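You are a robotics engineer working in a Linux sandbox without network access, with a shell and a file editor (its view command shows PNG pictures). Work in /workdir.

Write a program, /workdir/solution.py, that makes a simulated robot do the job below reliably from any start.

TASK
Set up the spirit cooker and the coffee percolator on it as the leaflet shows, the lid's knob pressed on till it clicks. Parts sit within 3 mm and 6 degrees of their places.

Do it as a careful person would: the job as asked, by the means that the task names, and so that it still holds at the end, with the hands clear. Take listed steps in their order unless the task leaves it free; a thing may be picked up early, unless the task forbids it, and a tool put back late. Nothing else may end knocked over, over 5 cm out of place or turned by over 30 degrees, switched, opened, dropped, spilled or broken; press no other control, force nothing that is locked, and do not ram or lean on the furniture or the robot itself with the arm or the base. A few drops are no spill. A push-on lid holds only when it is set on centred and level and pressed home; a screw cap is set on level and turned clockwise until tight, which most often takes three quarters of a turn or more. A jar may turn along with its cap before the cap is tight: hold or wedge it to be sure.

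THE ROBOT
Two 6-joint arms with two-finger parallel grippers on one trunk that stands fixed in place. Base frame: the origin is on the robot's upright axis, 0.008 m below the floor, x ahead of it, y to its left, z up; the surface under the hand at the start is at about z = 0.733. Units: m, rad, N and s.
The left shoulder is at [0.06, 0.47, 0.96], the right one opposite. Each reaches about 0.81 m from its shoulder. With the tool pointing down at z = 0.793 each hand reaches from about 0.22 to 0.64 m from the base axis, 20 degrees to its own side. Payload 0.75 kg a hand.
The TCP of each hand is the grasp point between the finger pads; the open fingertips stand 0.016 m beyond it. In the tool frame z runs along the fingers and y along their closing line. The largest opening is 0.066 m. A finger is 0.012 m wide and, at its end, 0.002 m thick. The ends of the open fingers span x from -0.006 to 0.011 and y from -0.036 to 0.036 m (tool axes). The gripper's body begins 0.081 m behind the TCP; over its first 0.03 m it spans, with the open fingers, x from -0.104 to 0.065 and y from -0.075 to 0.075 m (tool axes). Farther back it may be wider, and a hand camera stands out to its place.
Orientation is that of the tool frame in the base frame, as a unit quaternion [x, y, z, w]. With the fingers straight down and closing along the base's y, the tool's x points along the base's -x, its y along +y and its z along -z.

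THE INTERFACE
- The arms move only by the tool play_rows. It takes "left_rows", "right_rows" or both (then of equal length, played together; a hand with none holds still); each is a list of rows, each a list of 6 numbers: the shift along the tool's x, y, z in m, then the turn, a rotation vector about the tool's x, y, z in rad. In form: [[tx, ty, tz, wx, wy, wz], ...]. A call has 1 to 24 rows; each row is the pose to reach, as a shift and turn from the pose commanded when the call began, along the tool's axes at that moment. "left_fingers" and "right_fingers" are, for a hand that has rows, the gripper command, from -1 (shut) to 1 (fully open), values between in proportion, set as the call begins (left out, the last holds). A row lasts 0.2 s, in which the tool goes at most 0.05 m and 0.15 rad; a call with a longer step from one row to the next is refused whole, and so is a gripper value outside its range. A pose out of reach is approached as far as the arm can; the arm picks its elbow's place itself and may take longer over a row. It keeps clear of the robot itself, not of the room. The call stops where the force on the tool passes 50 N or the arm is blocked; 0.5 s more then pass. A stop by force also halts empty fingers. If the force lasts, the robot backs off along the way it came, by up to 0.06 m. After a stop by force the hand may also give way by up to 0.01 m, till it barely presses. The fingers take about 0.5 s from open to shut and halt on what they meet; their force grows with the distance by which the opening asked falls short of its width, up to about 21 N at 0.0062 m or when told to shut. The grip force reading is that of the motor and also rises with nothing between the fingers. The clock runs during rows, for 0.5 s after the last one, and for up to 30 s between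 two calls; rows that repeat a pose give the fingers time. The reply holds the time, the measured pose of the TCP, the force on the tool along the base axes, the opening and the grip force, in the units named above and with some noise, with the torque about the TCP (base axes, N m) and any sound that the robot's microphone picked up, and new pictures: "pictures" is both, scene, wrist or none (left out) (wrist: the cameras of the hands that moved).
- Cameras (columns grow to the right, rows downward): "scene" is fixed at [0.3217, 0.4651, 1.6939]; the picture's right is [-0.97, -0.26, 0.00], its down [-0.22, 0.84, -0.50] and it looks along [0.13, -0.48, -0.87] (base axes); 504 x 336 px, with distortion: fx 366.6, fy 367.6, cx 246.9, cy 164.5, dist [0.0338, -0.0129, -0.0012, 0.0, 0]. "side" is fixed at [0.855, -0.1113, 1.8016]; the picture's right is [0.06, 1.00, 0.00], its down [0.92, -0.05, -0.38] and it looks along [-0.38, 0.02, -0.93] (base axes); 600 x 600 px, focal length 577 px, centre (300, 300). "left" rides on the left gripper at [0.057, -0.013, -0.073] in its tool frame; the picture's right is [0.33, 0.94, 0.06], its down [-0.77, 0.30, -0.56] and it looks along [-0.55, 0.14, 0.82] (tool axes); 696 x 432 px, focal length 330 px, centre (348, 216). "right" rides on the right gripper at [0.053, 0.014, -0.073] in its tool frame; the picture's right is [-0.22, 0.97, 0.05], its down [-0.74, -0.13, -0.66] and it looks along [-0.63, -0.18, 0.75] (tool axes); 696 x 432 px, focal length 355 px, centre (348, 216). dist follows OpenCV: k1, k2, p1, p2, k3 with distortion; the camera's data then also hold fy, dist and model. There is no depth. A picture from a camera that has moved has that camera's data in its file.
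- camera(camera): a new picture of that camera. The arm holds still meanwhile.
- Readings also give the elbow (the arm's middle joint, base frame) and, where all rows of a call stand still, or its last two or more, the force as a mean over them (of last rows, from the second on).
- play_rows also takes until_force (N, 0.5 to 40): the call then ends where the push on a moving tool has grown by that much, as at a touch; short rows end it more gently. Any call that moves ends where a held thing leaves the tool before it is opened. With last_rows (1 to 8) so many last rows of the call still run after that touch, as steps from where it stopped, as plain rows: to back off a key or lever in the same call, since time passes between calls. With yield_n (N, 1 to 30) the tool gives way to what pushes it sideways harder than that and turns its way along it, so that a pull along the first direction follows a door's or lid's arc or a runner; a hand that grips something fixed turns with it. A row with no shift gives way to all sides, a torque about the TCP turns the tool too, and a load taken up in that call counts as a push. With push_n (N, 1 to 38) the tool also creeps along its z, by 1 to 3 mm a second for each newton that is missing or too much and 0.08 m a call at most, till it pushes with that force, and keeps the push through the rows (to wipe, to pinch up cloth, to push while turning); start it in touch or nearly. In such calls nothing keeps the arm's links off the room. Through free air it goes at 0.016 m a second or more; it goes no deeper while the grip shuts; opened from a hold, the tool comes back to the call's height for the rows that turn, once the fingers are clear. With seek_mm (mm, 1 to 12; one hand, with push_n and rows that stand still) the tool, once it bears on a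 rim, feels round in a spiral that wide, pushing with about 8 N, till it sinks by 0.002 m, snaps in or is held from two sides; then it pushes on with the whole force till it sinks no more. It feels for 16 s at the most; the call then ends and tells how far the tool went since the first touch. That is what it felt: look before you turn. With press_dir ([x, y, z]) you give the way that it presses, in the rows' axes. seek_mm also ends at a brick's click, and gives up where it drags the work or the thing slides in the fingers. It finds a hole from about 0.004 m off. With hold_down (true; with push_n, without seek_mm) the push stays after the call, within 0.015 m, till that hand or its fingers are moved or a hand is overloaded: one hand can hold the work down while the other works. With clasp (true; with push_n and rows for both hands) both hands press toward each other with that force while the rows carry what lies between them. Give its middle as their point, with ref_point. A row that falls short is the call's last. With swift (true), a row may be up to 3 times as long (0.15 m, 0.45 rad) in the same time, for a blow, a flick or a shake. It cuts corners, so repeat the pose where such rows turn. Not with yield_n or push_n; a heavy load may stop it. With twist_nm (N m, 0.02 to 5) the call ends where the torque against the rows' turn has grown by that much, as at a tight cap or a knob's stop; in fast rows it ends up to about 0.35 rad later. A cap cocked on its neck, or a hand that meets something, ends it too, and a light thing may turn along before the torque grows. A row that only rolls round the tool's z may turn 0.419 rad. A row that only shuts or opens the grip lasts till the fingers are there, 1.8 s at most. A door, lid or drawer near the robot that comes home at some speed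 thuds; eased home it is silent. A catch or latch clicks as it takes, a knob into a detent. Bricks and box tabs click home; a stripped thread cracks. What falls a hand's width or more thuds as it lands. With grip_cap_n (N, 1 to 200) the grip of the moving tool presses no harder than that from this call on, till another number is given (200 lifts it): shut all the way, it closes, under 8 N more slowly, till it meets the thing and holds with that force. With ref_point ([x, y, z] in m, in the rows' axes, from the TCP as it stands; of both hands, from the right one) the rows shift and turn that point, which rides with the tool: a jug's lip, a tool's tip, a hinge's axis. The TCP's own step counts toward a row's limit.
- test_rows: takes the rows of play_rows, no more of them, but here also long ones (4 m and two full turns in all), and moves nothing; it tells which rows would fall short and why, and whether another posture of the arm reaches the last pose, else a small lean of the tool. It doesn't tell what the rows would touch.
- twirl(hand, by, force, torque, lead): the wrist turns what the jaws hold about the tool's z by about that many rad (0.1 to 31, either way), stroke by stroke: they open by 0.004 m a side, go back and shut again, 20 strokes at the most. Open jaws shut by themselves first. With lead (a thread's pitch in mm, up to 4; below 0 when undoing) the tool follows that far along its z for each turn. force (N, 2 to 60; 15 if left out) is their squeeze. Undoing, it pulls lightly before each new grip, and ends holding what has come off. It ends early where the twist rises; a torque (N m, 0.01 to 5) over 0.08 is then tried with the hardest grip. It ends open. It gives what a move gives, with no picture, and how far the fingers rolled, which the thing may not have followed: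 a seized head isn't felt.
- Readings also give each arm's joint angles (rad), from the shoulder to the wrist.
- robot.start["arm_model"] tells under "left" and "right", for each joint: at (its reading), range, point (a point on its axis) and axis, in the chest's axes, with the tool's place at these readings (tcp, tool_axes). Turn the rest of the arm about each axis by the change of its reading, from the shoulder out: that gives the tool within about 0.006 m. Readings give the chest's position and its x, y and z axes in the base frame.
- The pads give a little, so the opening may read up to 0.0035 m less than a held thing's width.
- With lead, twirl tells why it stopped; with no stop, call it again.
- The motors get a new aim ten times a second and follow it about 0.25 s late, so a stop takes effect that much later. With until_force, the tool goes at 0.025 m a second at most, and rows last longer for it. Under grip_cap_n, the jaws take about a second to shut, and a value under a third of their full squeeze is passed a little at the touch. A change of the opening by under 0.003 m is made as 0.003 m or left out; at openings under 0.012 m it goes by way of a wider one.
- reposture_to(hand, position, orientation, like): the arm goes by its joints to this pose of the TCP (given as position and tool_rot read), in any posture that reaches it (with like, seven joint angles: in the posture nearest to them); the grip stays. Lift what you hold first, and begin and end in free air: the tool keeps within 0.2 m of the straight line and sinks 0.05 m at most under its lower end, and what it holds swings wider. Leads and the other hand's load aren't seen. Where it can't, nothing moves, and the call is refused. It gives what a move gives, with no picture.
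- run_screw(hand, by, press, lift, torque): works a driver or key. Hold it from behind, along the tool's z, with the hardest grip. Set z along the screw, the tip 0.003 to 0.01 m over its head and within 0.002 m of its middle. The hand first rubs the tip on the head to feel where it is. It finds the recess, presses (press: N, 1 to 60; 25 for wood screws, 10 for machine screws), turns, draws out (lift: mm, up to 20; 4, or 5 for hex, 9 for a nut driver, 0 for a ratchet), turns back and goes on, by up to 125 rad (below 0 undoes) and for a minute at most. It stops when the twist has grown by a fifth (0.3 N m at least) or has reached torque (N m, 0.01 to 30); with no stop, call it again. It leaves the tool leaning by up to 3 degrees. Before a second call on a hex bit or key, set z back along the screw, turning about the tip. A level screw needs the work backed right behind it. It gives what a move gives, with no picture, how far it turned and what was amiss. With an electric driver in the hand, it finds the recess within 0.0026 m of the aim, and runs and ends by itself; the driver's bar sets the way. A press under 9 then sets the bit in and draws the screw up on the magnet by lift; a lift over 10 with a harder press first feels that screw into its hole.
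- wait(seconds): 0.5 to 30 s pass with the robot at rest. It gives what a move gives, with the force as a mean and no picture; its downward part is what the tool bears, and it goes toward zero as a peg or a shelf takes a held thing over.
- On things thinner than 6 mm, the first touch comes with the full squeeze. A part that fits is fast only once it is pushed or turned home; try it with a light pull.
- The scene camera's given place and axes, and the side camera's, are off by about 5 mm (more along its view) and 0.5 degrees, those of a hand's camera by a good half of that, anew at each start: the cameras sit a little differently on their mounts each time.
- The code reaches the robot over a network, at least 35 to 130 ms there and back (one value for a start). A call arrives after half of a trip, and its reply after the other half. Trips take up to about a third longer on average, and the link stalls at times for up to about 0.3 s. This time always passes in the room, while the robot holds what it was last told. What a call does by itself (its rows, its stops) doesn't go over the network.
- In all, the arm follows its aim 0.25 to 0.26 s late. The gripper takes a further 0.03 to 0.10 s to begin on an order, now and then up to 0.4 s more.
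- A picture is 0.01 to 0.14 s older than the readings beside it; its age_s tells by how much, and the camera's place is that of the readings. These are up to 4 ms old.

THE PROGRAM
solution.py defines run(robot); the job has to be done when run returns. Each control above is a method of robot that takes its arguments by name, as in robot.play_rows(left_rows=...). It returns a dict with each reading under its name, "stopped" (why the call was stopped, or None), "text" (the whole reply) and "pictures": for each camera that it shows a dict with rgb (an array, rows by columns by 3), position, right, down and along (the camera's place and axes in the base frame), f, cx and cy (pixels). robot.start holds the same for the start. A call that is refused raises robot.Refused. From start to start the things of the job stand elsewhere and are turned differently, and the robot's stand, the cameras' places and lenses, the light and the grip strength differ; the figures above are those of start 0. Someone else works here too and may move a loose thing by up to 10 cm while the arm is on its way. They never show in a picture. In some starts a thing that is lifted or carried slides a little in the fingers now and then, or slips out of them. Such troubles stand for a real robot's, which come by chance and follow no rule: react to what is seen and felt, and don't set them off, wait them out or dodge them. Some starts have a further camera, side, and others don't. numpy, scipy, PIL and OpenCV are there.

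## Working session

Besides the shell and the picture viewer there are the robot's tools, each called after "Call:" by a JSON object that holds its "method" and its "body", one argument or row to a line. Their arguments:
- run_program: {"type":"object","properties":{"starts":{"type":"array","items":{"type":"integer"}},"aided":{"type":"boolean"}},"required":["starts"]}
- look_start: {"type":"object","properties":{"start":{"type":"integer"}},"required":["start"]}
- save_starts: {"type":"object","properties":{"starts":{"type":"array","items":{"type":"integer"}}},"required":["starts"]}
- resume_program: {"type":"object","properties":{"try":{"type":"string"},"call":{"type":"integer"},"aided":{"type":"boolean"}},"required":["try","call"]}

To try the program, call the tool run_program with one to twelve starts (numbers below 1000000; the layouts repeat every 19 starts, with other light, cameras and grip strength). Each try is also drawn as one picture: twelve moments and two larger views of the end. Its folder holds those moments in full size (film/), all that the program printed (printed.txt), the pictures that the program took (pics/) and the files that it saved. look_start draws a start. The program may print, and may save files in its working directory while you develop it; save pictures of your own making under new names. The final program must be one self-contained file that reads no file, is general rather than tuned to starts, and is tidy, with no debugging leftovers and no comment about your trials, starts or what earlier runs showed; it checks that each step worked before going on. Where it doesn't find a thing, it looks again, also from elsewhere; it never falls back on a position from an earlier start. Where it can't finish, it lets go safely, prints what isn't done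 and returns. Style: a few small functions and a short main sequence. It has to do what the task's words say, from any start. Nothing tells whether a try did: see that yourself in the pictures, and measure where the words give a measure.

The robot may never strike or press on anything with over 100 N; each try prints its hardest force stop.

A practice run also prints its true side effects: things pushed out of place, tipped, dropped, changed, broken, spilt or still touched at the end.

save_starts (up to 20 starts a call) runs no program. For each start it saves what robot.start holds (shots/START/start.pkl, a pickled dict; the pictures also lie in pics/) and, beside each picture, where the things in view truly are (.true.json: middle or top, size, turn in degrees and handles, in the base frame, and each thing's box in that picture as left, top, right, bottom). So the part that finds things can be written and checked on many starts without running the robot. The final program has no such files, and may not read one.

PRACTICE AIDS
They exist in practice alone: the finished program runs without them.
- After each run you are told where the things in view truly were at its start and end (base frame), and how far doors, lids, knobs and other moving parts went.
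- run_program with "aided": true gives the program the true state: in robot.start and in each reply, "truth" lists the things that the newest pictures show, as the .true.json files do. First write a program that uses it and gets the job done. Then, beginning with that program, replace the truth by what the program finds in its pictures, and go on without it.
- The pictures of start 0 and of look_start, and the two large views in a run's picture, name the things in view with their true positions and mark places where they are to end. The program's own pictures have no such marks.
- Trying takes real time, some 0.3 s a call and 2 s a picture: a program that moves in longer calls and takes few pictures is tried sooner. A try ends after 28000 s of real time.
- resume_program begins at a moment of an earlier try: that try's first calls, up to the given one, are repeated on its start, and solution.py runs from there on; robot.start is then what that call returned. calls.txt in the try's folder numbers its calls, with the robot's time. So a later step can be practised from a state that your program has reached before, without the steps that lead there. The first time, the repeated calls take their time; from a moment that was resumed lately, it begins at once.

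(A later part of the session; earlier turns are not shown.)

```bash
cd /workdir && cat src/70_scene* src/90_skills*
```

```text
# ---------------------------------------------------------------- seeing

GOOD, SURE = .42, .55       # least score of a fit where a part is expected, and elsewhere
FILL = {'steel': .65, 'brass': .35, 'orange': .25, 'blue': .5, 'black': .55}     # usual share of the colour
SLACK = np.diag(np.array([2, 2, .3, 5, 5, 30, 0]) * MM) ** 2        # how a part may shift unnoticed
JOLT = np.diag(np.array([6, 6, 4, 130, 130, 50, 0]) * MM) ** 2      # and how when it is knocked or slips


class Scene:
    def __init__(self, robot):
        self.belief = Belief()
        self.table = Frame(self.belief, None, shift(z=.728), [0, 0, .012, 0, 0, 0])
        self.arms = [Arm(robot, self.belief, side) for side in ('left', 'right')]
        self.parts = [Part(self.belief, self.table, kind) for kind in LEAFLET]
        self.rack, self.border, self.station = [], None, None

    def note_table(self):
        """The table reaches at least as far as the parts lie; the rests stand on a rack."""
        self.parts[2:5] = rests = sorted(self.parts[2:5], key=lambda part: -abs(part.pose[1, 3]))
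        x, y = np.array([apply(part.pose, [.005, 0, 0])[:2] for part in rests]).T
        ends = max(y.max() - .115, y.mean() - .07), min(y.min() + .115, y.mean() + .07)
        self.rack = [(x.mean(), along, .036) for along in np.linspace(*ends, 6)]
        self.border = ConvexHull([apply(part.pose @ spin, [part.kind.radius, 0, 0])[:2]
                                  for part in self.parts for spin in spins(12)]).equations

    def part(self, kind):
        return next(part for part in self.parts if part.kind is kind)

    def stack(self):
        """The base with all that it bears, as one kind of thing."""
        base, grow = self.part(BASE), np.diag([self.belief.scale] * 3 + [1])
        if not any(part.parent is base for part in self.parts):
            return BASE
        kind = replace(BASE, colour='orange' if self.part(SHIELD).root is base else 'steel', solids=[
            Placed(solid, inv(base.pose @ grow) @ part.pose @ grow)
            for part in self.parts if part.root is base for solid in part.kind.solids])
        kind.headings = turn(Z, [heading(base.pose)])
        return kind

    def top(self, part):
        """Height of a part's top, with all that it bears."""
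        return max([part.pose[2, 3] + part.kind.height * self.belief.scale]
                   + [self.top(other) for other in self.parts if other.parent is part])

    def clicked(self):
        return any(arm.clicked for arm in self.arms)

    def other(self, arm):
        return self.arms[arm is self.arms[0]]

    def take(self, arm, part, grip):
        """The shut fingers have centred the part and turned it flat against them."""
        part.attach(arm.tool)
        pads = adjoint(inv(part.local) @ shift(*PAD))
        part.loosen(pads @ np.diag(np.array([.6, 3, .6, 50, 25, 50]) * MM) ** 2 @ pads.T)
        error = to_vector(shift(*-PAD) @ inv(grip) @ inv(part.local) @ shift(*PAD))
        rate = inv(pads) @ np.eye(len(self.belief.cov))[part.index]
        self.belief.update(rate[[1, 3, 5]], error[[1, 3, 5]], np.diag([.3 * MM, .02, .015]) ** 2)
        part.loosen(pads @ np.diag(np.array([.5, .1, .5, 1 + 800 * abs(grip[:2, 3] @ grip[:2, 1]), 25, 5]) * MM) ** 2 @ pads.T)
        arm.load, part.seated = part, False
        if part.kind is KNOB:
            arm.clicked = self.other(arm).clicked = False

    def leave(self, arm, bearer):
        """The part is let go on its bearer; both may have shifted a little."""
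        part, arm.load = arm.load, None
        part.misses = 2
        part.attach(bearer)
        part.loosen(np.diag(np.array([1.2, 1.2, 1.5, 30, 30, 30]) * MM) ** 2)
        if bearer is self.table:
            part.local = shift(*part.local[:2, 3]) @ turn(Z, heading(part.local))
            part.forget([.005, .005, .0003, .002, .002, .05])
        else:
            self.part(BASE).loosen(np.diag(np.array([1, 1, 0, 0, 0, 15]) * MM) ** 2)

    def look(self, arm):
        """Takes a picture, corrects the belief by it and returns the parts that it shows."""
        return Sight(self, arm).study()


class Sight:
    """One picture of the scene."""

    def __init__(self, scene, arm):
        self.scene, self.belief, self.arm, self.picture = scene, scene.belief, arm, arm.picture()

    def study(self):
        if self.arm.width > .06:
            self.check_fingers()
        parts = sorted(self.scene.parts, key=lambda part: -part.kind.radius)
        base, stack = self.scene.part(BASE), self.scene.stack()
        if stack is not BASE and base.found:
            fit, shown, *_ = self.measure(base, self.outline(stack), SLACK)
            base.found = shown < 1.5 or fit.score > .36
        seen = [part for part in parts if (part.root.found or part is part.root) and (part.found or part.confirmed)
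                and self.track(part)]
        missing = dict.fromkeys(stack if part is base else part.kind for part in parts if not part.found)
        finds = sorted((find for kind in missing for find in self.search(kind)), key=lambda find: -find[0])
        seen += [part for find in finds if (part := self.adopt(*find))]
        if (pot := self.scene.part(POT)) in seen and not pot.heading_clear():
            self.vote(pot)
        return seen

    def outline(self, kind, but=None, only=None):
        """Function that gives a kind's edges at a pose, less those that something hides."""
        back, grow = inv(self.arm.camera.pose), np.diag([self.belief.scale] * 3 + [1])
        hands = [(inv(back @ pose), solids) for arm in self.scene.arms for pose, solids in arm.bodies()]
        others = [(back @ part.pose @ grow, part) for part in self.scene.parts if part.found and part.root.found
                  and part is not but and (but or part in [arm.load for arm in self.scene.arms])]

        def visible(pose, alone=False):
            pose = pose @ grow
            edges = np.vstack([solid.edges(inv(pose)[:3, 3]) for solid in only or kind.solids])
            points = apply(pose, edges[:, :3])
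            rays = unit(points)
            points -= .7 * MM * rays
            shown = np.flatnonzero(self.picture.inside(self.picture.project(points)) | alone)
            near = [(inv(where), part.kind.solids) for where, part in others
                    if norm(np.cross(rays[::5], where[:3, 3]), axis=1).min() < np.hypot(part.kind.radius, part.kind.height)]
            for into, solids in (hands + near) * (not alone) + [(inv(pose), kind.solids)]:
                for solid in solids:
                    shown = shown[~solid.hides(into[:3, 3], apply(into, points[shown]))]
            return edges[shown] * self.belief.scale
        return visible

    def check_fingers(self):
        """The open fingers show where the camera sits on the hand."""
        edges = FINGER_EDGES + [0, self.arm.width / 2, 0, 0, 0, 0]
        edges = np.r_[edges, edges * [1, -1, 1, 1, -1, 1]]
        pose, rate = self.belief.between(self.arm.tool, self.arm.camera)
        edges, rate[6] = edges[self.picture.inside(self.picture.project(apply(pose, edges[:, :3])))], 0
        noise = np.diag(np.array([.2, .2, .3, 3, 3, 3, 1]) * MM) ** 2
        fit = self.picture.fit(lambda _: edges, pose, rate @ self.belief.cov @ rate.T + noise, 3)
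        if fit.score > .5:
            self.belief.update(rate, fit.measured, fit.noise + noise)

    def measure(self, part, outline, slack):
        """Fit near the part's pose; how much of it shows, in turns round it; rate and noise for the filter."""
        pose, rate = self.belief.between(part, self.arm.camera)
        noise = np.diag(np.r_[1, 1, 2, [1 / part.kind.radius] * 4] * .15 * MM) ** 2
        fit = self.picture.fit(outline, pose, rate @ self.belief.cov @ rate.T + noise + slack, 3)
        return fit, fit.length * pose[2, 3] / self.picture.focal / (2 * np.pi * part.kind.radius), rate, noise

    def track(self, part):
        """Measures a part where it is expected. One that should show on the table and does not is lost."""
        outline, loose = self.outline(part.kind, part), part.parent is self.scene.table
        fit, shown, rate, noise = self.measure(part, outline, SLACK)
        if not loose and shown > .8 and fit.score < .65:
            wide = self.measure(part, outline, JOLT)[0]
            if wide.score > max(SURE, fit.score + .12) and wide.length > .7 * fit.length:
                fit = wide
                part.loosen(JOLT[:6, :6])
        mistakable = part.kind is REST and rate[1] @ self.belief.cov @ rate[1] > (6 * MM) ** 2 and loose
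        if (shown < .5 and fit.length < 120) or fit.score < (GOOD if part.found else SURE) or mistakable:
            part.misses += shown > .8
            part.found &= shown < .8 or not loose
            return False
        if fit.measured @ inv(rate @ self.belief.cov @ rate.T + noise + fit.noise) @ fit.measured > 22:
            part.loosen(SLACK[:6, :6])
        self.belief.update(rate, fit.measured, fit.noise + noise)
        ray = unit((part.pose - self.arm.camera.pose)[:3, 3])
        if norm(ray - part.ray) > .3 and fit.score > SURE:
            part.ray, part.confirmed = ray, True
        part.score, part.found, part.misses = fit.score, True, 0
        return True

    def vote(self, pot):
        """Handle and spout are small beside the pot's body, so they alone vote on its heading."""
        outline, turns = self.outline(POT, pot, POT.solids[1:]), spins(len(pot.votes))
        pot.local = pot.local @ turn(Z, -heading(pot.local))
        for i, pose in enumerate(inv(self.arm.camera.pose) @ pot.pose @ turns):
            if len(edges := outline(pose)):
                pixels, normals, _, length = self.picture.sample(pose, edges)
                pot.votes[i] += (self.picture.match(pixels, normals, 1.8)[1].mean() - .35) * length * pose[2, 3] / self.picture.focal
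        pot.local = pot.local @ turns[pot.votes.argmax()]
        pot.forget([.005, .005, .0003, .002, .002, .03])
        self.track(pot)

    def search(self, kind):
        """Scores and poses of what looks like this kind, anywhere on the table."""
        picture, outline, mask = self.picture, self.outline(kind), self.picture.coloured(kind.colour)
        table = inv(self.arm.camera.pose) @ self.scene.table.pose
        spread = np.diag(np.array([18, 18, 6, 20, 20, 200, 5]) * MM) ** 2
        rough = []
        for x, y in np.mgrid[.2:.86:.05, -.8:.61:.05].reshape(2, -1).T:
            pose = table @ shift(x, y, RACK * (kind is REST))
            middle = apply(pose, [0, 0, kind.height / 2])
            pixel, zoom = picture.project(middle), picture.focal / middle[2]
            if picture.inside(pixel) and norm(middle) < .6:
                low, high = (np.int32(pixel + side * zoom * (.025 + kind.radius / 2)).clip(0) for side in (-1, 1))
                if mask[low[1]:high[1], low[0]:high[0]].sum() > (.5 * zoom * kind.radius) ** 2:
                    rough += [self.rate(kind, outline, mask, pose @ spin, spread, 1)
                              for spin in (spins(12) if kind is REST else kind.headings[:1])]
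        spread[:2, :2] /= 50
        finds, turns = [], inv(kind.headings[0]) @ kind.headings
        for score, _, pose in sorted(rough, key=lambda find: -find[0])[:15]:
            if score > .3 and (kind is REST or all(norm((pose - other)[:3, 3]) > .01 for *_, other in finds)):
                finds.append(max((self.rate(kind, outline, mask, pose @ spin, spread, 3) for spin in turns),
                                 key=lambda find: find[0]))
        return [find for find in finds if find[0] > SURE]

    def rate(self, kind, outline, mask, pose, spread, rounds):
        """Fits a kind near a pose; the score also asks for its colour and for a telling view."""
        fit = self.picture.fit(outline, pose, spread, rounds)
        pose = pose @ to_pose(fit.error)
        if fit.score < .3 or not len(edges := outline(pose)):
            return 0., kind, pose
        area = np.zeros(mask.shape, np.uint8)
        cv2.fillConvexPoly(area, cv2.convexHull(np.int32(self.picture.project(apply(pose, edges[:, :3])) + .5)), 1)
        factors = [mask[area > 0].mean() / FILL[kind.colour], len(edges) / len(outline(pose, alone=True)) / .85]
        if kind is REST:        # it stands out from a light ground; seen edge on, it is like a joint between planks
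            around = cv2.dilate(area, np.ones((9, 9), np.uint8)) > area
            factors += [(1 - mask[around].mean()) / .6, abs(unit(pose[:3, 3]) @ pose[:3, 1]) / .2]
        if kind is STEM:        # unlike the basket, it has no dark bore at its top
            column, row = np.int32(self.picture.project(apply(pose, [0, 0, kind.height])) + .5).clip(0, self.picture.size - 1)
            factors.append(self.picture.rgb[row, column].sum() / self.picture.rgb[area > 0].sum(1).mean() / .7)
        return fit.score * np.minimum(factors, 1).prod(), kind, pose

    def adopt(self, score, kind, pose):
        """Puts a missing part where something like it was found, unless a likelier part is there."""
        part = next((part for part in self.scene.parts if part.kind.name == kind.name and not part.found), None)
        world = self.arm.camera.pose @ pose
        rivals = [other for other in self.scene.parts if other.found and other.root.found
                  and norm((other.pose - world)[:2, 3]) < .85 * max(kind.radius, other.kind.radius)]
        if not part or any(other.kind is kind or other.parent is not self.scene.table or other.score > score
                           for other in rivals):
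            return None
        for other in rivals:
            other.found, other.confirmed, other.score = False, False, 0.
        part.parent, part.seated, part.confirmed, part.votes[:] = self.scene.table, kind not in LEAFLET, False, 0
        part.ray = unit((world - self.arm.camera.pose)[:3, 3])
        part.local = shift(*world[:2, 3], RACK * self.belief.scale * (kind is REST)) @ turn(Z, heading(world))
        part.forget([.04, .04, .0003, .002, .002, .2 if kind.symmetry else 1e-4])
        expected, rate = self.belief.between(part, self.arm.camera)
        self.belief.update(rate[:3], to_vector(inv(expected) @ pose)[:3], np.eye(3) * .002 ** 2
                           + np.outer(*[inv(pose)[:3, 3]] * 2) * .03 ** 2)
        part.found = True
        part.found = any([self.track(member) for member in self.scene.parts if member.root is part])
        part.confirmed = part.seated
        return part if part.found else None
# ---------------------------------------------------------------- skills

SURVEY = [(.42, .12), (.42, -.16), (.42, -.45), (.36, .3), (.58, .22), (.6, -.5), (.6, -.2), (.3, -.3),
          (.3, .05), (.55, .02), (.45, -.62), (.5, .45), (.3, -.08), (.7, -.35)]
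PROBES = np.array([(0, 0), (0, 0), (1, 0), (-1, 0), (0, 1), (0, -1)]) * 1.2 * MM
TOUCH, HARD = 5.5, 16       # N; upward force readings that the joints' friction does not explain


def survey(scene):
    """Looks over the table, first where a lost part was last, until every part is seen from two sides."""
    spots = [tuple(part.pose[:2, 3]) for part in scene.parts if part.score and not part.found] * 3 + SURVEY * 2
    for count in range(40):
        doubtful = [part for part in scene.parts if part.found and not (part.confirmed and part.heading_clear())]
        missing = [part.kind for part in scene.parts if not part.found]
        if not doubtful and not missing:
            return
        fellows = [part for part in scene.parts if part.found and part.kind in missing and not part.seated]
        side = np.array([np.cos(2.4 * count), np.sin(2.4 * count), 0])
        if (near := doubtful or fellows) and (count % 3 or not missing) and (count > 2 or scene.rack):
            part = near[count % len(near)]
            (x, y), distance = part.pose[:2, 3], .22 + 2 * part.kind.radius
            face = part.pose[:3, 1] * (part.kind is REST)

            def dislike(ray):
                return 8 * ((ray[:, 2] + .8) ** 2 - norm(ray - part.ray, axis=1).clip(0, .6)
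                            - abs(ray @ face).clip(0, .45)) + ray @ side
        else:
            (x, y), distance = spots[0], .38
            spots = spots[1:] + spots[:1]

            def dislike(ray):
                return 12 * ray[:, 2] + ray @ side * min(5, 1 + count / 2)
        arm = min(scene.arms, key=lambda arm: (bool(arm.load), -arm.sign * y))
        park(scene, scene.other(arm))
        view(scene, arm, apply(scene.table.pose, [x, y, .02]), distance, dislike)
    raise Trouble(f"cannot make out: {', '.join(kind.name for kind in missing + [part.kind for part in doubtful])}")


def align(arm, goal, point, tolerance):
    """Corrects the tool until a point of it is right over where it is at the goal."""
    arm.strain = np.zeros(6)
    for _ in range(8):
        error = apply(goal, point) - apply(arm.tool.pose, point)
        if norm(error[:2]) < tolerance and abs(error[2]) < 3 * MM and norm(to_vector(inv(goal) @ arm.tool.pose)[3:]) < .025:
            return
        arm.steer(shift(z=np.clip(-error[2], -2 * MM, 2 * MM)) @ goal, point)
        if arm.force[2] > HARD:
            return arm.relax()


def lower(arm, goal, point):
    """Straight down to the goal in short steps; returns how far above it the tool is held up."""
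    def gap():
        return (apply(arm.tool.pose, point) - apply(goal, point))[2]

    asked, lowest, arm.strain = 0, gap(), np.zeros(6)
    while gap() > MM:
        if asked > (4 if gap() < 3 * MM else 10 if arm.force[2] > TOUCH else 30) * MM or arm.force[2] > HARD:
            arm.relax()
            break
        step = min(gap(), np.clip(gap() / 4, 3.5 * MM, 6 * MM))
        arm.steer(shift(z=gap() - step) @ goal, point)
        asked += step
        if gap() < lowest - 1.2 * MM:
            asked, lowest, arm.strain = 0, gap(), np.zeros(6)
    return gap()


def sight(scene, arm, part):
    """Looks at a part until it is still; it has to be there, and about where it was."""
    first = part.pose
    for _ in range(4):
        last = part.pose
        scene.look(arm)
        if not part.root.found or norm(to_vector(inv(first) @ part.pose) * [1, 1, 1, 0, 0, .1]) > .025:
            raise Trouble(f'the {part.kind.name} is not where it was')
        if norm((part.pose - last)[:2, 3]) < 3 * MM:
            return


def pick(scene, arm, part, grip):
    """Comes down on a part, looking at it on the way, and shuts the fingers on it."""
    kind = part.kind
    over = shift(z=scene.top(part) - apply(part.pose, np.multiply(kind.grip, MM))[2] + .01)
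    park(scene, scene.other(arm))
    if kind is REST:
        view(scene, arm, apply(part.pose, [0, 0, .025]), .17, lambda ray: -5 * abs(ray @ part.pose[:3, 1]).clip(0, .6))
    travel(scene, arm, over @ part.pose @ grip @ shift(z=-.045), OPEN)
    sight(scene, arm, part)
    arm.line(over @ part.pose @ grip @ shift(z=-.005), opening=kind.opening * MM)
    align(arm, over @ part.pose @ grip, PAD, 3 * MM)
    sight(scene, arm, part)
    align(arm, over @ part.pose @ grip, PAD, 1.5 * MM)
    if lower(arm, part.pose @ grip, PAD) > 4 * MM:
        raise Trouble(f'the fingers do not get down to the {kind.name}')
    align(arm, part.pose @ grip, PAD, 1.2 * MM)
    arm.set_fingers(0)
    if not arm.holds(kind):
        raise Trouble(f'the {kind.name} is not between the fingers')
    scene.take(arm, part, grip)


def lift(arm, height):
    """A shoulder at its limit first draws the load nearer; then it gets it up."""
    goal = arm.tool.pose[2, 3] + height
    for _ in range(10):
        arm.strain = np.zeros(6)
        arm.rise(goal - arm.tool.pose[2, 3])
        if arm.tool.pose[2, 3] > goal - .018:
            return
        if abs(arm.strain[1]) > .03 and _:
            arm.relax()
    raise Trouble(f'the {arm.load.kind.name} does not come up')


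def let_go(scene, arm, bearer):
    part = arm.load
    scene.leave(arm, bearer)
    arm.set_fingers(part.kind.opening * MM)
    arm.rise(.045)
    scene.look(arm)


def place(scene, arm, part, bearer, goals, extra):
    """Lowers the held part onto the handiest of the goals on its bearer; the other hand's camera watches."""
    kind, other, loose = part.kind, scene.other(arm), bearer is scene.table
    depth = 0 if loose else kind.depth * MM * scene.belief.scale
    cost = effort(scene, arm, goals @ inv(part.local), kind.opening * MM, depth + .015, part) + extra
    if not np.isfinite(cost.min()):
        raise Trouble(f'the {kind.name} cannot be set down as it is held')
    seat = inv(bearer.pose) @ goals[cost.argmin()]
    clear = 0 if loose else scene.top(bearer.root) - (bearer.pose @ seat)[2, 3]

    def aim(height, x=0, y=0):
        return shift(x, y, height) @ bearer.pose @ seat @ inv(part.local), part.local[:3, 3]

    park(scene, other)
    travel(scene, arm, aim(max(clear + .02, depth + .035))[0])
    sight(scene, arm, part if loose else bearer)
    if clear > depth + .02:
        align(arm, *aim(clear + .012), 3 * MM)
        arm.line(aim(depth + .018)[0])
    for attempt, probe in enumerate(PROBES):
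        if not loose:
            align(arm, *aim(depth + .012), 2 * MM)
            if attempt:
                scene.look(other)
            else:
                view(scene, other, part.pose[:3, 3], .24,
                     lambda ray: 6 * (ray[:, 2] + .6) ** 2 - 3 * abs(ray @ part.pose[:3, 1]) * (kind is REST))
            sight(scene, arm, bearer)
        align(arm, *aim(depth + .005, *probe), 2 * MM if loose else .8 * MM)
        if kind in (POT, STEM, LID) and not loose and lower(arm, *aim(5 * MM, *probe)) < 2 * MM:
            align(arm, *aim(3.5 * MM), .7 * MM)     # these have play in their seats, and others stand on them
            probe = 0, 0
        if lower(arm, *aim(0, *probe)) < 3.5 * MM:
            return
        arm.rise((aim(depth + .02)[0] - arm.tool.pose)[2, 3])
        scene.look(arm)
    raise Trouble(f'the {kind.name} does not go into its seat')


def carry(scene, part, bearer, places):
    """Brings a part to the best of places(scene, part) on its bearer."""
    arm = next((arm for arm in scene.arms if arm.load is part), None)
    if not arm:
        arm, grip, _ = choose_transfer(scene, part, *places(scene, part))
        depth = 0 if part.parent is scene.table else part.kind.depth * MM
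        pick(scene, arm, part, grip)
        lift(arm, depth + .03)
    place(scene, arm, part, bearer, *places(scene, part))
    let_go(scene, arm, bearer)


def set_aside(scene, part):
    carry(scene, part, scene.table, side_spots)


def move_base(scene, base):
    """Clears a lane and slides the base to where both hands can work on it."""
    if not scene.rack:
        scene.note_table()
    scene.station = choose_station(scene)
    for part in in_the_way(scene):
        set_aside(scene, part)
    arm, grip, goal = choose_transfer(scene, base, *destinations(scene, base))
    pick(scene, arm, base, grip)
    try:
        way = glide(base.pose, goal, np.linspace(0, 1, 22))
        arm.follow([arm.solve(shift(z=.006) @ pose @ inv(base.local)) for pose in way])
        lower(arm, goal @ inv(base.local), PAD)
    finally:
        let_go(scene, arm, scene.table)
    base.seated = True


def seat_error(scene, part):
    """Shift of the part's middle, and its turn, from the nearest seat."""
    poses, middle = seats(scene, part), shift(z=part.kind.height / 2)
    return to_vector(inv(poses[norm(poses - part.pose, axis=(1, 2)).argmin()] @ middle) @ part.pose @ middle)


def sits(scene, part, tolerance):
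    """Whether a part is in its seat. One that is about level and down lies flat, which tells its place better."""
    error = seat_error(scene, part)
    if part.misses > 1 or abs(error[2]) > 1.2 * tolerance or norm(error[3:5]) > 27 * tolerance:
        return False
    flat = [2, 4] if part.kind is REST else [2, 3, 4]
    noise = np.diag([.5 * MM] + [.2 * MM / part.kind.radius] * (len(flat) - 1)) ** 2
    scene.belief.update(np.eye(len(scene.belief.cov))[part.index][flat], -error[flat], noise)
    error = seat_error(scene, part)
    return norm(error[:2]) < tolerance and (abs(error[5]) < 32 * tolerance or not part.kind.symmetry)


def inspect(scene, part):
    """Looks at a part afresh with each hand."""
    for arm in scene.arms:
        park(scene, scene.other(arm))
        outward = unit((part.pose - part.root.pose)[:3, 3] * [1, 1, 0]) * (part.kind is REST)
        view(scene, arm, apply(part.pose, [0, 0, part.kind.height / 2]), .18 + part.kind.radius,
             lambda ray: 6 * (ray[:, 2] + .8) ** 2 - 3 * norm(ray - part.ray, axis=1) + 8 * (ray @ outward).clip(0))


def check(scene, part, tolerance):
    part.seated = True
    if not sits(scene, part, tolerance):
        inspect(scene, part)
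        if part.root.found and not sits(scene, part, tolerance):
            part.seated, part.found = False, part.misses < 2
            raise Trouble(f'the {part.kind.name} does not sit right')


def assemble(scene, part):
    """Brings a part to its seat and checks that it sits there."""
    carry(scene, part, scene.part(part.kind.seat[0]), destinations)
    scene.look(max(scene.arms, key=lambda arm: norm((arm.tool.pose - part.pose)[:2, 3])))
    check(scene, part, 2.7 * MM)


def press_knob(scene, knob):
    """Presses on the knob with the shut fingertips, harder and harder, until it clicks."""
    tip = PAD + [0, 0, 7 * MM]
    pushes = shift(z=KNOB.height * scene.belief.scale) @ (spins(24)[:, None] @ LEANS).reshape(-1, 4, 4) @ shift(*-tip)
    costs = np.array([effort(scene, arm, knob.pose @ pushes, 0, .04, knob) for arm in scene.arms]) + 5 * tilt(pushes @ DOWN)
    arm, push = scene.arms[costs.min(1).argmin()], pushes[costs.min(0).argmin()]
    park(scene, scene.other(arm))
    travel(scene, arm, shift(z=.03) @ knob.pose @ push, OPEN)
    sight(scene, arm, knob)
    align(arm, shift(z=.012) @ knob.pose @ push, tip, 2 * MM)
    sight(scene, arm, knob)
    arm.set_fingers(0)
    align(arm, shift(z=.008) @ knob.pose @ push, tip, MM)
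    unloaded, arm.strain, touch = arm.force[2], np.zeros(6), knob.pose @ push
    for _ in range(70):
        height = (arm.tool.pose - touch)[2, 3]
        if arm.clicked or arm.force[2] - unloaded > 38 or norm(arm.force) > 45 or height < -.015:
            break
        arm.steer(shift(z=height - 3.5 * MM) @ touch, tip)
    arm.relax()
    arm.rise(.04)
    inspect(scene, scene.part(POT))
    if not arm.clicked:
        raise Trouble('the knob has not clicked')


def free_hands(scene):
    for arm in scene.arms:
        if arm.load and not arm.holds(arm.load.kind):
            arm.load.found = arm.load.confirmed = False
            scene.leave(arm, scene.table)
        if not arm.load and arm.width < .06:
            arm.set_fingers(arm.width + .012)
        if arm.tool.pose[2, 3] < .98:
            arm.rise(.04)


def advance(scene):
    """Checks what has been built and takes the next step; tells whether there was one."""
    survey(scene)
    for part in scene.parts[1:]:
        if part.seated:
            check(scene, part, 3.6 * MM)
    todo = [part for part in scene.parts if not part.seated]
    later = [part for part in scene.parts if todo and LEAFLET.index(part.kind) > LEAFLET.index(todo[0].kind)
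             and part.parent is not scene.table and not (part.kind is KNOB and part.seated and scene.clicked())]
    if later:
        set_aside(scene, later[-1])
    elif todo:
        part = next((arm.load for arm in scene.arms if arm.load), todo[0])
        (move_base if part.kind is BASE else assemble)(scene, part)
    elif not scene.clicked():
        press_knob(scene, scene.part(KNOB))
    else:
        return False
    return True


def run(robot):
    scene, troubles, record = Scene(robot), 0, 0
    while troubles < 6:
        try:
            if not advance(scene):
                break
            if (count := sum(part.seated for part in scene.parts)) > record:
                troubles, record = 0, count
        except Trouble as trouble:
            print(trouble)
            troubles += 1
            with suppress(Trouble):
                free_hands(scene)
    for arm in scene.arms:
        with suppress(Trouble):
            if arm.load:
                set_aside(scene, arm.load)
        with suppress(Trouble):
            park(scene, arm)
```

```bash
cd /workdir && cat src/10* src/20* src/30* src/40* src/50*
```

```text
"""Sets up the spirit cooker and the percolator on it.

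Edge models of the parts are fitted to the hand cameras' pictures. One Kalman filter holds the
parts' poses together with the arms' calibration. Every part is picked, set into its seat and
looked at again before the next one is taken.
"""
from contextlib import suppress
from dataclasses import dataclass, replace
from itertools import permutations

import cv2
import numpy as np
from numpy.linalg import inv, norm
from scipy.spatial import ConvexHull
from scipy.spatial.transform import Rotation

MM = 1e-3
X, Y, Z = range(3)


# ---------------------------------------------------------------- geometry (poses are 4 x 4)

def shift(x=0., y=0., z=0.):
    pose = np.eye(4)
    pose[:3, 3] = x, y, z
    return pose


def turn(axis, angle):
    """Rotation about a coordinate axis; an array of angles gives an array of poses."""
    pose = np.tile(np.eye(4), np.shape(angle) + (1, 1))
    i, j = (axis + 1) % 3, (axis + 2) % 3
    pose[..., i, i] = pose[..., j, j] = np.cos(angle)
    pose[..., j, i], pose[..., i, j] = np.sin(angle), -np.sin(angle)
    return pose


def to_pose(vector):
    pose = shift(*vector[:3])
    pose[:3, :3] = Rotation.from_rotvec(vector[3:6]).as_matrix()
    return pose


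def to_vector(pose):
    return np.r_[pose[:3, 3], Rotation.from_matrix(pose[:3, :3]).as_rotvec()]


def adjoint(pose):
    """Carries a small shift and turn from the pose's own axes to the outer ones."""
    result = np.kron(np.eye(2), pose[:3, :3])
    result[:3, 3:] = np.cross(pose[:3, 3], pose[:3, :3].T).T
    return result


def apply(pose, points):
    return np.asarray(points) @ pose[:3, :3].T + pose[:3, 3]


def unit(vectors):
    return vectors / (norm(vectors, axis=-1, keepdims=True) + 1e-12)


def spins(count):
    return turn(Z, np.arange(count) * 2 * np.pi / count)


def heading(pose):
    return np.arctan2(pose[..., 1, 0], pose[..., 0, 0])


def tilt(pose):
    return np.arccos(np.clip(pose[..., 2, 2], -1, 1))


def glide(start, ends, share):
    """Poses part of the way from a level pose to others."""
    poses = start @ turn(Z, share * heading(inv(start) @ ends))
    poses[..., :3, 3] += np.asarray(share)[..., None] * (ends - start)[..., :3, 3]
    return poses


DOWN = turn(Y, np.pi)

# ---------------------------------------------------------------- solids (given in mm)

def trace(line):
    """Points about a millimetre apart along a polyline, and the steps between them."""
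    line = np.array(line, float)
    points = np.vstack([np.linspace(a, b, int(norm(b - a)) + 1, endpoint=False)
                        for a, b in zip(line, line[1:])] + [line[-1:]]) * MM
    return np.c_[(points[1:] + points[:-1]) / 2, np.diff(points, axis=0)]


def circle(radius, z, count=160):
    angle = np.linspace(0, 2 * np.pi, count + 1)
    return np.c_[radius * np.cos(angle), radius * np.sin(angle), np.full(count + 1, z)]


class Lathe:
    """A turned body: its profile is (radius, z, whether that ring shows as an edge)."""

    def __init__(self, *profile):
        self.profile = np.array(profile)[:, :2] * MM
        self.wall = trace(self.profile / MM)
        rings = [circle(r, z, int(24 + 3 * r)) * MM for r, z, sharp in profile if sharp]
        self.rings = np.vstack([np.c_[ring[1:], np.diff(ring, axis=0)] for ring in rings] + [np.zeros((0, 6))])

    def edges(self, eye):
        """Rings and silhouette as rows of point and step."""
        r, z, dr, dz = np.tile(self.wall, (2, 1)).T
        cosine = (r + (eye[2] - z) * dr / np.maximum(dz, 1e-9)) / np.hypot(*eye[:2])
        angle = np.arctan2(eye[1], eye[0]) + np.arccos(cosine.clip(-1, 1)) * np.repeat([1, -1], len(self.wall))
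        c, s = np.cos(angle), np.sin(angle)
        return np.r_[self.rings, np.c_[r * c, r * s, z, dr * c, dr * s, dz][(abs(cosine) < 1) & (dz > 0)]]

    def hides(self, eye, points):
        ray, (r, z), (dr, dz) = points - eye, self.profile[:-1].T, np.diff(self.profile, axis=0).T + 1e-6
        r0, r1 = r + dr / dz * (eye[2] - z), dr / dz * ray[:, 2:]
        a = (ray[:, :2] ** 2).sum(1)[:, None] - r1 ** 2
        b = (ray[:, :2] @ eye[:2])[:, None] - r0 * r1
        square = b * b - a * (eye[:2] @ eye[:2] - r0 ** 2)
        along = (np.multiply.outer([-1, 1], np.sqrt(abs(square))) - b) / a
        height = (eye[2] + along * ray[:, 2:] - z) / dz
        return ((square > 0) & (abs(along - .5) < .5) & (abs(height - .5) < .5)).any((0, 2))


class Block:
    """A convex body and the lines on it that show as edges."""

    def __init__(self, corners, lines=()):
        self.planes = ConvexHull(np.array(corners) * MM).equations
        self.lines = np.vstack([trace(line) for line in lines] + [np.zeros((0, 6))])

    def edges(self, eye):
        return self.lines

    def hides(self, eye, points):
        rate = (points - eye) @ self.planes[:, :3].T + 1e-12
        along = -(self.planes @ np.r_[eye, 1]) / rate
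        return np.where(rate < 0, along, 0).max(1) < np.where(rate > 0, along, 1).min(1)


class Placed:
    """A solid at another pose."""

    def __init__(self, solid, pose):
        self.solid, self.pose, self.back = solid, pose, inv(pose)

    def edges(self, eye):
        edges = self.solid.edges(apply(self.back, eye))
        return np.c_[apply(self.pose, edges[:, :3]), edges[:, 3:] @ self.pose[:3, :3].T]

    def hides(self, eye, points):
        return self.solid.hides(apply(self.back, eye), apply(self.back, points))


def tube(radius, *way):
    """Cylinders along a way in the x-z plane."""
    return [Placed(Lathe((radius, 0, 0), (radius, np.hypot(x1 - x0, z1 - z0), 0)),
                   shift(x0 * MM, 0, z0 * MM) @ turn(Y, np.arctan2(x1 - x0, z1 - z0)))
            for (x0, z0), (x1, z1) in zip(way, way[1:])]


def socket(pose):
    def rectangle(x0, x1, y, z):
        return apply(pose, [(x0, -y, z), (x1, -y, z), (x1, y, z), (x0, y, z), (x0, -y, z)])
    foot, top = rectangle(36.4, 62.1, 5.2, 38.8), rectangle(36.4, 62.1, 5.2, 50)
    return Block(np.r_[foot, top], [foot, top, rectangle(37.9, 60.7, 3.6, 50), *zip(foot[1:], top[1:])])


def plate(half, outline, pieces):
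    """A flat part in the x-z plane; pieces are the corner numbers of its convex parts."""
    front, back = (np.insert(np.array(outline + outline[:1], float), 1, y, axis=1) for y in (-half, half))
    lines = [front, back, *zip(front[1:], back[1:])]
    return [Block(np.r_[front[piece], back[piece]], () if i else lines) for i, piece in enumerate(pieces)]
# ---------------------------------------------------------------- the parts (mm, at nominal size)

@dataclass(eq=False)
class Kind:
    name: str
    colour: str
    solids: list
    bulk: list              # upright rings that the hand must miss: x, y, top, inner and outer radius
    grip: tuple             # where the fingertips go: x, y, z; they close along y
    width: float            # thickness there
    opening: float          # of the fingers before and after
    seat: tuple = None      # the part that bears it, and its place on that one: x, z
    depth: float = 0        # how far it sinks from first touch to its seat
    symmetry: int = 0       # number of like turns about its axis; 0 if it is round
    weight: float = 1       # at most, in N

    def __post_init__(self):
        self.radius = (abs(self.bulk[0][0]) + self.bulk[0][4]) * MM
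        self.height = max(ring[2] for ring in self.bulk) * MM
        self.headings = spins(18)[:18 // self.symmetry if self.symmetry and self.radius > .02 else 1]


BASE = Kind('base', 'steel', [
    Lathe((72.5, 0, 1), (72.5, 29.1, 1), (69.4, 29.2, 1), (69.4, 37.1, 0), (66.8, 38.8, 1), (27, 38.8, 1),
          (25.7, 37.2, 1)), *map(socket, spins(3))],
    [(0, 0, 39, 25, 73)] + [(*apply(spin, (x, 0, 50)), 0, 7) for spin in spins(3) for x in (41, 49, 57)],
    (0, 49, 24), 45, 66, symmetry=3)
BURNER = Kind('burner', 'brass', [
    Lathe((0, 0, 0), (24.2, 0, 1), (24.2, 26.8, 0), (29, 26.8, 0), (29, 27.1, 1), (24.9, 27.1, 1),
          (24.9, 39.2, 1), (22.1, 42, 1), (16.3, 42, 1), (16.3, 27.7, 1), (0, 27.7, 0))],
    [(0, 0, 42, 0, 29)], (0, 0, 31), 50, 66, (BASE, 0, 13), 26, weight=2)
REST = Kind('pot rest', 'black', plate(
    1.9, [(-3.6, 0), (15.5, 0), (15.5, 50), (8.7, 50), (4.8, 42.5), (4.8, 36.4), (-15.5, 36.4), (-15.5, 31),
          (-3.6, 21.2)], [[0, 1, 5, 8], [1, 2, 3, 4, 5], [5, 6, 7, 8]]),
    [(-13, 0, 37, 0, 3), (-7, 0, 37, 0, 3), (0, 0, 37, 0, 3), (7, 0, 50, 0, 3), (13, 0, 50, 0, 3)],
    (7, 0, 26), 4, 15, (BASE, 43.3, 38.8), 11.2, symmetry=1)
SHIELD = Kind('wind shield', 'orange', [Lathe((73, 0, 1), (73, 66, 1), (70, 66, 1), (70, 0, 1))],
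              [(0, 0, 66, 70, 73)], (0, 71.5, 46), 3, 24, (BASE, 0, 29.2), 10, weight=2.5)
POT = Kind('pot', 'blue', [
    Lathe((0, 0, 0), (45.4, 0, 1), (45.9, 3, 0), (45.9, 97, 1), (43.7, 97, 1), (43.7, 3, 0), (0, 3, 0)),
    *tube(5.1, (46, 85), (70, 85), (76.7, 78), (76.7, 49), (70, 42.5), (46, 38.5)),
    *tube(4.6, (-45, 52), (-59.5, 67), (-67, 88.5))],
    [(0, 0, 97, 43.7, 46), (54, 0, 91, 0, 8), (65, 0, 91, 0, 8), (76, 0, 91, 0, 8), (-56, 0, 80, 0, 9), (-66, 0, 91, 0, 8)],
    (0, 44.8, 77), 3, 24, (BASE, 0, 75.2), 14, symmetry=1, weight=3.5)
STEM = Kind('stem', 'steel', [
    Lathe((0, 0, 0), (41.5, 0, 0), (41.5, 4, 1), (4.6, 14, 0), (4.6, 48, 0), (7.6, 48, 0), (7.6, 49, 1),
          (4.6, 49, 0), (4.6, 85.7, 0), (3.4, 88, 1), (0, 88, 0))],
    [(0, 0, 14, 0, 42), (0, 0, 88, 0, 5)], (0, 0, 70), 9, 28, (POT, 0, 3), 94)
BASKET = Kind('basket', 'steel', [
    Lathe((0, 0, 0), (36.7, 0, 1), (36.7, 29, 1), (34.1, 29, 1), (34.1, 3, 1), (8.7, 3, 0), (8.7, 38.5, 1),
          (5.1, 38.5, 1), (5.1, 0, 0))],
    [(0, 0, 29, 0, 37), (0, 0, 39, 0, 9)], (0, 0, 23), 17, 32, (STEM, 0, 49), 45)
LID = Kind('lid', 'blue', [
    Lathe((42, 0, 0), (42, 8, 0), (47.4, 8, 0), (47.4, 10.5, 1), (12.1, 15.3, 1), (12.1, 29.1, 1),
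          (8.6, 29.1, 1), (8.6, 34.2, 0), (7.2, 35.7, 1), (0, 35.7, 0))],
    [(0, 0, 16, 0, 48), (0, 0, 36, 0, 12)], (0, 0, 18), 24, 44, (POT, 0, 89), 8)
KNOB = Kind('knob', 'brass', [
    Lathe((0, 0, 0), (14, 0, 1), (14.5, 8.9, 0), (14.5, 14.6, 0), (10.7, 23, 1), (0, 23, 0))],
    [(0, 0, 23, 0, 15)], (0, 0, 5), 29, 48, (LID, 0, 29.1), 7)

LEAFLET = [BASE, BURNER, REST, REST, REST, SHIELD, POT, STEM, BASKET, LID, KNOB]
RACK = 8 * MM
# ---------------------------------------------------------------- what is known, and how well

class Belief:
    """Kalman filter over the parts' common scale and the poses of all frames."""

    def __init__(self):
        self.frames, self.scale, self.cov = [], 1., np.array([[.03 ** 2]])

    def between(self, frame, other):
        """Pose of frame in other, and how that pose and the scale depend on the errors."""
        rate = adjoint(inv(frame.pose)) @ (frame.rate() - other.rate())
        return inv(other.pose) @ frame.pose, np.r_[rate, np.eye(1, len(self.cov))]

    def update(self, rate, error, noise):
        gain = self.cov @ rate.T @ inv(rate @ self.cov @ rate.T + noise)
        step, keep = gain @ error, np.eye(len(gain)) - gain @ rate
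        self.cov = keep @ self.cov @ keep.T + gain @ noise @ gain.T
        self.scale += step[0]
        for frame in self.frames:
            frame.local = frame.local @ to_pose(step[frame.index])


class Frame:
    """A frame whose pose in its parent is uncertain; its joint, if it has one, is known."""

    def __init__(self, belief, parent, local, sigma):
        self.belief, self.parent, self.local, self.joint = belief, parent, local, shift()
        self.index = slice(len(belief.cov), len(belief.cov) + 6)
        belief.cov = np.pad(belief.cov, (0, 6))
        belief.frames.append(self)
        self.loosen(np.diag(sigma) ** 2)

    @property
    def pose(self):
        return (self.parent.pose @ self.local if self.parent else self.local) @ self.joint

    def rate(self):
        rate = self.parent.rate() if self.parent else np.zeros((6, len(self.belief.cov)))
        rate[:, self.index] = adjoint(self.pose @ inv(self.joint))
        return rate

    def loosen(self, spread):
        self.belief.cov[self.index, self.index] += spread

    def forget(self, sigma, keep=0.):
        """Lets what is known of this frame's own error fade."""
        self.belief.cov[self.index] *= keep
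        self.belief.cov[:, self.index] *= keep
        self.loosen(np.diag(sigma) ** 2 * (1 - keep ** 2))

    def attach(self, parent):
        """From now on the frame moves with another parent."""
        self.local, rate = self.belief.between(self, parent)
        change = np.eye(len(self.belief.cov))
        change[self.index] = rate[:6]
        self.parent, self.belief.cov = parent, change @ self.belief.cov @ change.T


class Part(Frame):
    def __init__(self, belief, table, kind):
        super().__init__(belief, table, shift(), np.zeros(6))
        self.kind, self.score, self.found, self.seated = kind, 0., False, False
        self.ray, self.confirmed = np.zeros(3), False       # along which it was seen; whether also from elsewhere
        self.votes = np.zeros(120)                          # for each heading
        self.misses = 0                                     # pictures in a row that should have shown it

    @property
    def root(self):
        """The lowest part of its stack."""
        return self.parent.root if isinstance(self.parent, Part) else self

    def heading_clear(self):
        votes = np.roll(self.votes, -self.votes.argmax())
        return self.kind is not POT or votes[0] - votes[6:-5].max() > .04
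# ---------------------------------------------------------------- pictures

@dataclass
class Fit:
    error: np.ndarray               # shift, turn and change of scale that bring the model onto the picture
    score: float = 0.               # share of the model's edges that the picture shows
    length: float = 0.              # of the model's edges, in pixels
    measured: np.ndarray = None     # the error by the picture alone
    noise: np.ndarray = None        # and its covariance


class Picture:
    """A picture with its edge points, indexed by place and direction."""
    BINS = 12

    def __init__(self, data):
        self.rgb, self.focal = data['rgb'].astype(np.float32), data['f']
        self.centre, self.size = np.array([data['cx'], data['cy']]) - .5, np.array(self.rgb.shape[1::-1])
        self.random = np.random.default_rng(0)
        smooth = cv2.GaussianBlur(np.sqrt(self.rgb + 10), (0, 0), .8)
        gx, gy = cv2.Scharr(smooth, -1, 1, 0) / 32, cv2.Scharr(smooth, -1, 0, 1) / 32
        xx, xy, yy = (gx * gx).sum(2), (gx * gy).sum(2), (gy * gy).sum(2)
        strength, angle = np.sqrt((xx + yy + np.hypot(xx - yy, 2 * xy)) / 2), np.arctan2(2 * xy, xx - yy) / 2
        grid, normal = np.dstack(np.indices(angle.shape, np.float32)[::-1]), np.dstack([np.cos(angle), np.sin(angle)])
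        before, after = (cv2.remap(strength, grid + side * normal, None, cv2.INTER_LINEAR) for side in (-1, 1))
        ridge = (strength > before) & (strength >= after) & (strength > .15)
        offset = (after - before)[ridge] / (2 * (2 * strength - before - after)[ridge])
        self.points = np.r_[[[1e4, 1e4]], grid[ridge] + offset[:, None] * normal[ridge]]
        self.weights = np.r_[0, np.minimum(1, strength[ridge] / .6)]
        self.nearest = np.zeros((2, self.BINS) + angle.shape, np.int32)
        for strong, direction in np.ndindex(2, self.BINS):
            chosen = ridge & (strength > .35 * strong) & (np.cos(2 * angle - direction * 2 * np.pi / self.BINS) > .7)
            labels = cv2.distanceTransformWithLabels(np.uint8(~chosen), cv2.DIST_L2, 5, labelType=cv2.DIST_LABEL_PIXEL)[1]
            self.nearest[strong, direction] = np.r_[0, np.flatnonzero(chosen[ridge]) + 1][labels]

    def project(self, points):
        return points[..., :2] / np.maximum(points[..., 2:], 1e-3) * self.focal + self.centre

    def inside(self, pixels):
        return ((pixels > 3) & (pixels < self.size - 4)).all(-1)

    def coloured(self, colour):
        red, green, blue = np.moveaxis(cv2.blur(self.rgb, (2, 2)) + 4, 2, 0)
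        return {'steel': (blue > .68 * red) & (blue < 1.25 * red) & (green > 50),
                'brass': (blue < .55 * red) & (green > .45 * red),
                'orange': (green < .62 * red) & (blue < .5 * red),
                'blue': blue > 1.08 * red,
                'black': np.maximum(red, blue) < .48 * np.percentile(red, 85)}[colour]

    def match(self, pixels, normals, reach):
        """For model points: distance to the nearest edge of their direction, and how well it fits."""
        column, row = np.moveaxis((pixels + .5).astype(int).clip(0, self.size - 1), -1, 0)
        direction = np.round(np.arctan2(normals[:, 1], normals[:, 0]) * self.BINS / np.pi).astype(int) % self.BINS
        index = self.nearest[int(reach > 2), direction, row, column]
        gap = self.points[index] - pixels
        across = gap[..., 0] * normals[:, 0] + gap[..., 1] * normals[:, 1]
        along = gap[..., 0] * normals[:, 1] - gap[..., 1] * normals[:, 0]
        return across, self.weights[index] * np.exp(-(across ** 2 + along ** 2 / 4) / (2 * reach ** 2))

    def sample(self, pose, edges):
        """Evenly spread pixels on the edges, their normals, how they move with the pose, and the length."""
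        start = self.project(apply(pose, edges[:, :3]))
        step = self.project(apply(pose, edges[:, :3] + edges[:, 3:])) - start
        length = np.cumsum(norm(step, axis=1))
        chosen = np.searchsorted(length, np.linspace(0, length[-1], int(np.clip(length[-1] / 3, 20, 160))))
        points, seen = edges[chosen, :3], apply(pose, edges[chosen, :3])
        rate = (pose[:2, :3] - (seen[:, :2] / seen[:, 2:])[..., None] * pose[2, :3]) * self.focal / seen[:, 2:, None]
        rate = np.dstack([rate, np.cross(points[:, None], rate), rate @ points[..., None]])
        return start[chosen], unit(step[chosen])[:, ::-1] * [1, -1], rate, length[-1]

    def fit(self, outline, pose, spread, rounds=2):
        """Fits outline(pose), a model's visible edges, starting from many guesses within the spread."""
        result, prior = Fit(np.zeros(7)), inv(spread)
        for again in range(rounds):
            moved = pose @ to_pose(result.error)
            edges = outline(moved) * (1 + result.error[6])
            if len(edges) < 25:
                return Fit(result.error)
            pixels, normals, rate, length = self.sample(moved, edges)
            slope = (normals[:, None] @ rate)[:, 0]

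            def rated(steps, reach):
                across, weight = self.match(pixels + np.tensordot(steps, rate, (1, 2)), normals, reach)
                total = steps + result.error
                return across, weight, weight.mean(1) - .002 * (total @ prior * total).sum(1)

            doubt = np.sqrt((slope @ spread * slope).sum(1).mean())
            narrow = min(1, 1.5 / doubt) if again else 1
            steps = self.random.normal(size=(int(np.clip(10 * (doubt * narrow) ** 2, 30, 900)), 7))
            steps = np.r_[np.zeros((1, 7)), steps @ np.linalg.cholesky(spread).T * narrow]
            wide = np.clip(doubt * narrow / 5, 1.5, 6)
            steps = steps[np.argsort(-rated(steps, wide)[2])[:12]]
            for reach in np.geomspace(wide, .8, 7):
                across, weight, _ = rated(steps, reach)
                weighted = slope.T * (weight / (2 * reach ** 2))[:, None]
                pull = weighted @ across[..., None] - ((steps + result.error) @ prior)[..., None]
                steps = steps + np.linalg.solve(weighted @ slope + prior, pull)[..., 0]
            scores = rated(steps, 1.)[2]
            best = scores.argmax()
            error, noise = result.error + steps[best], inv(weighted[best] @ slope + np.eye(7))
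            result = Fit(error, scores[best], length, error + noise @ prior @ error, noise)
        return result
```

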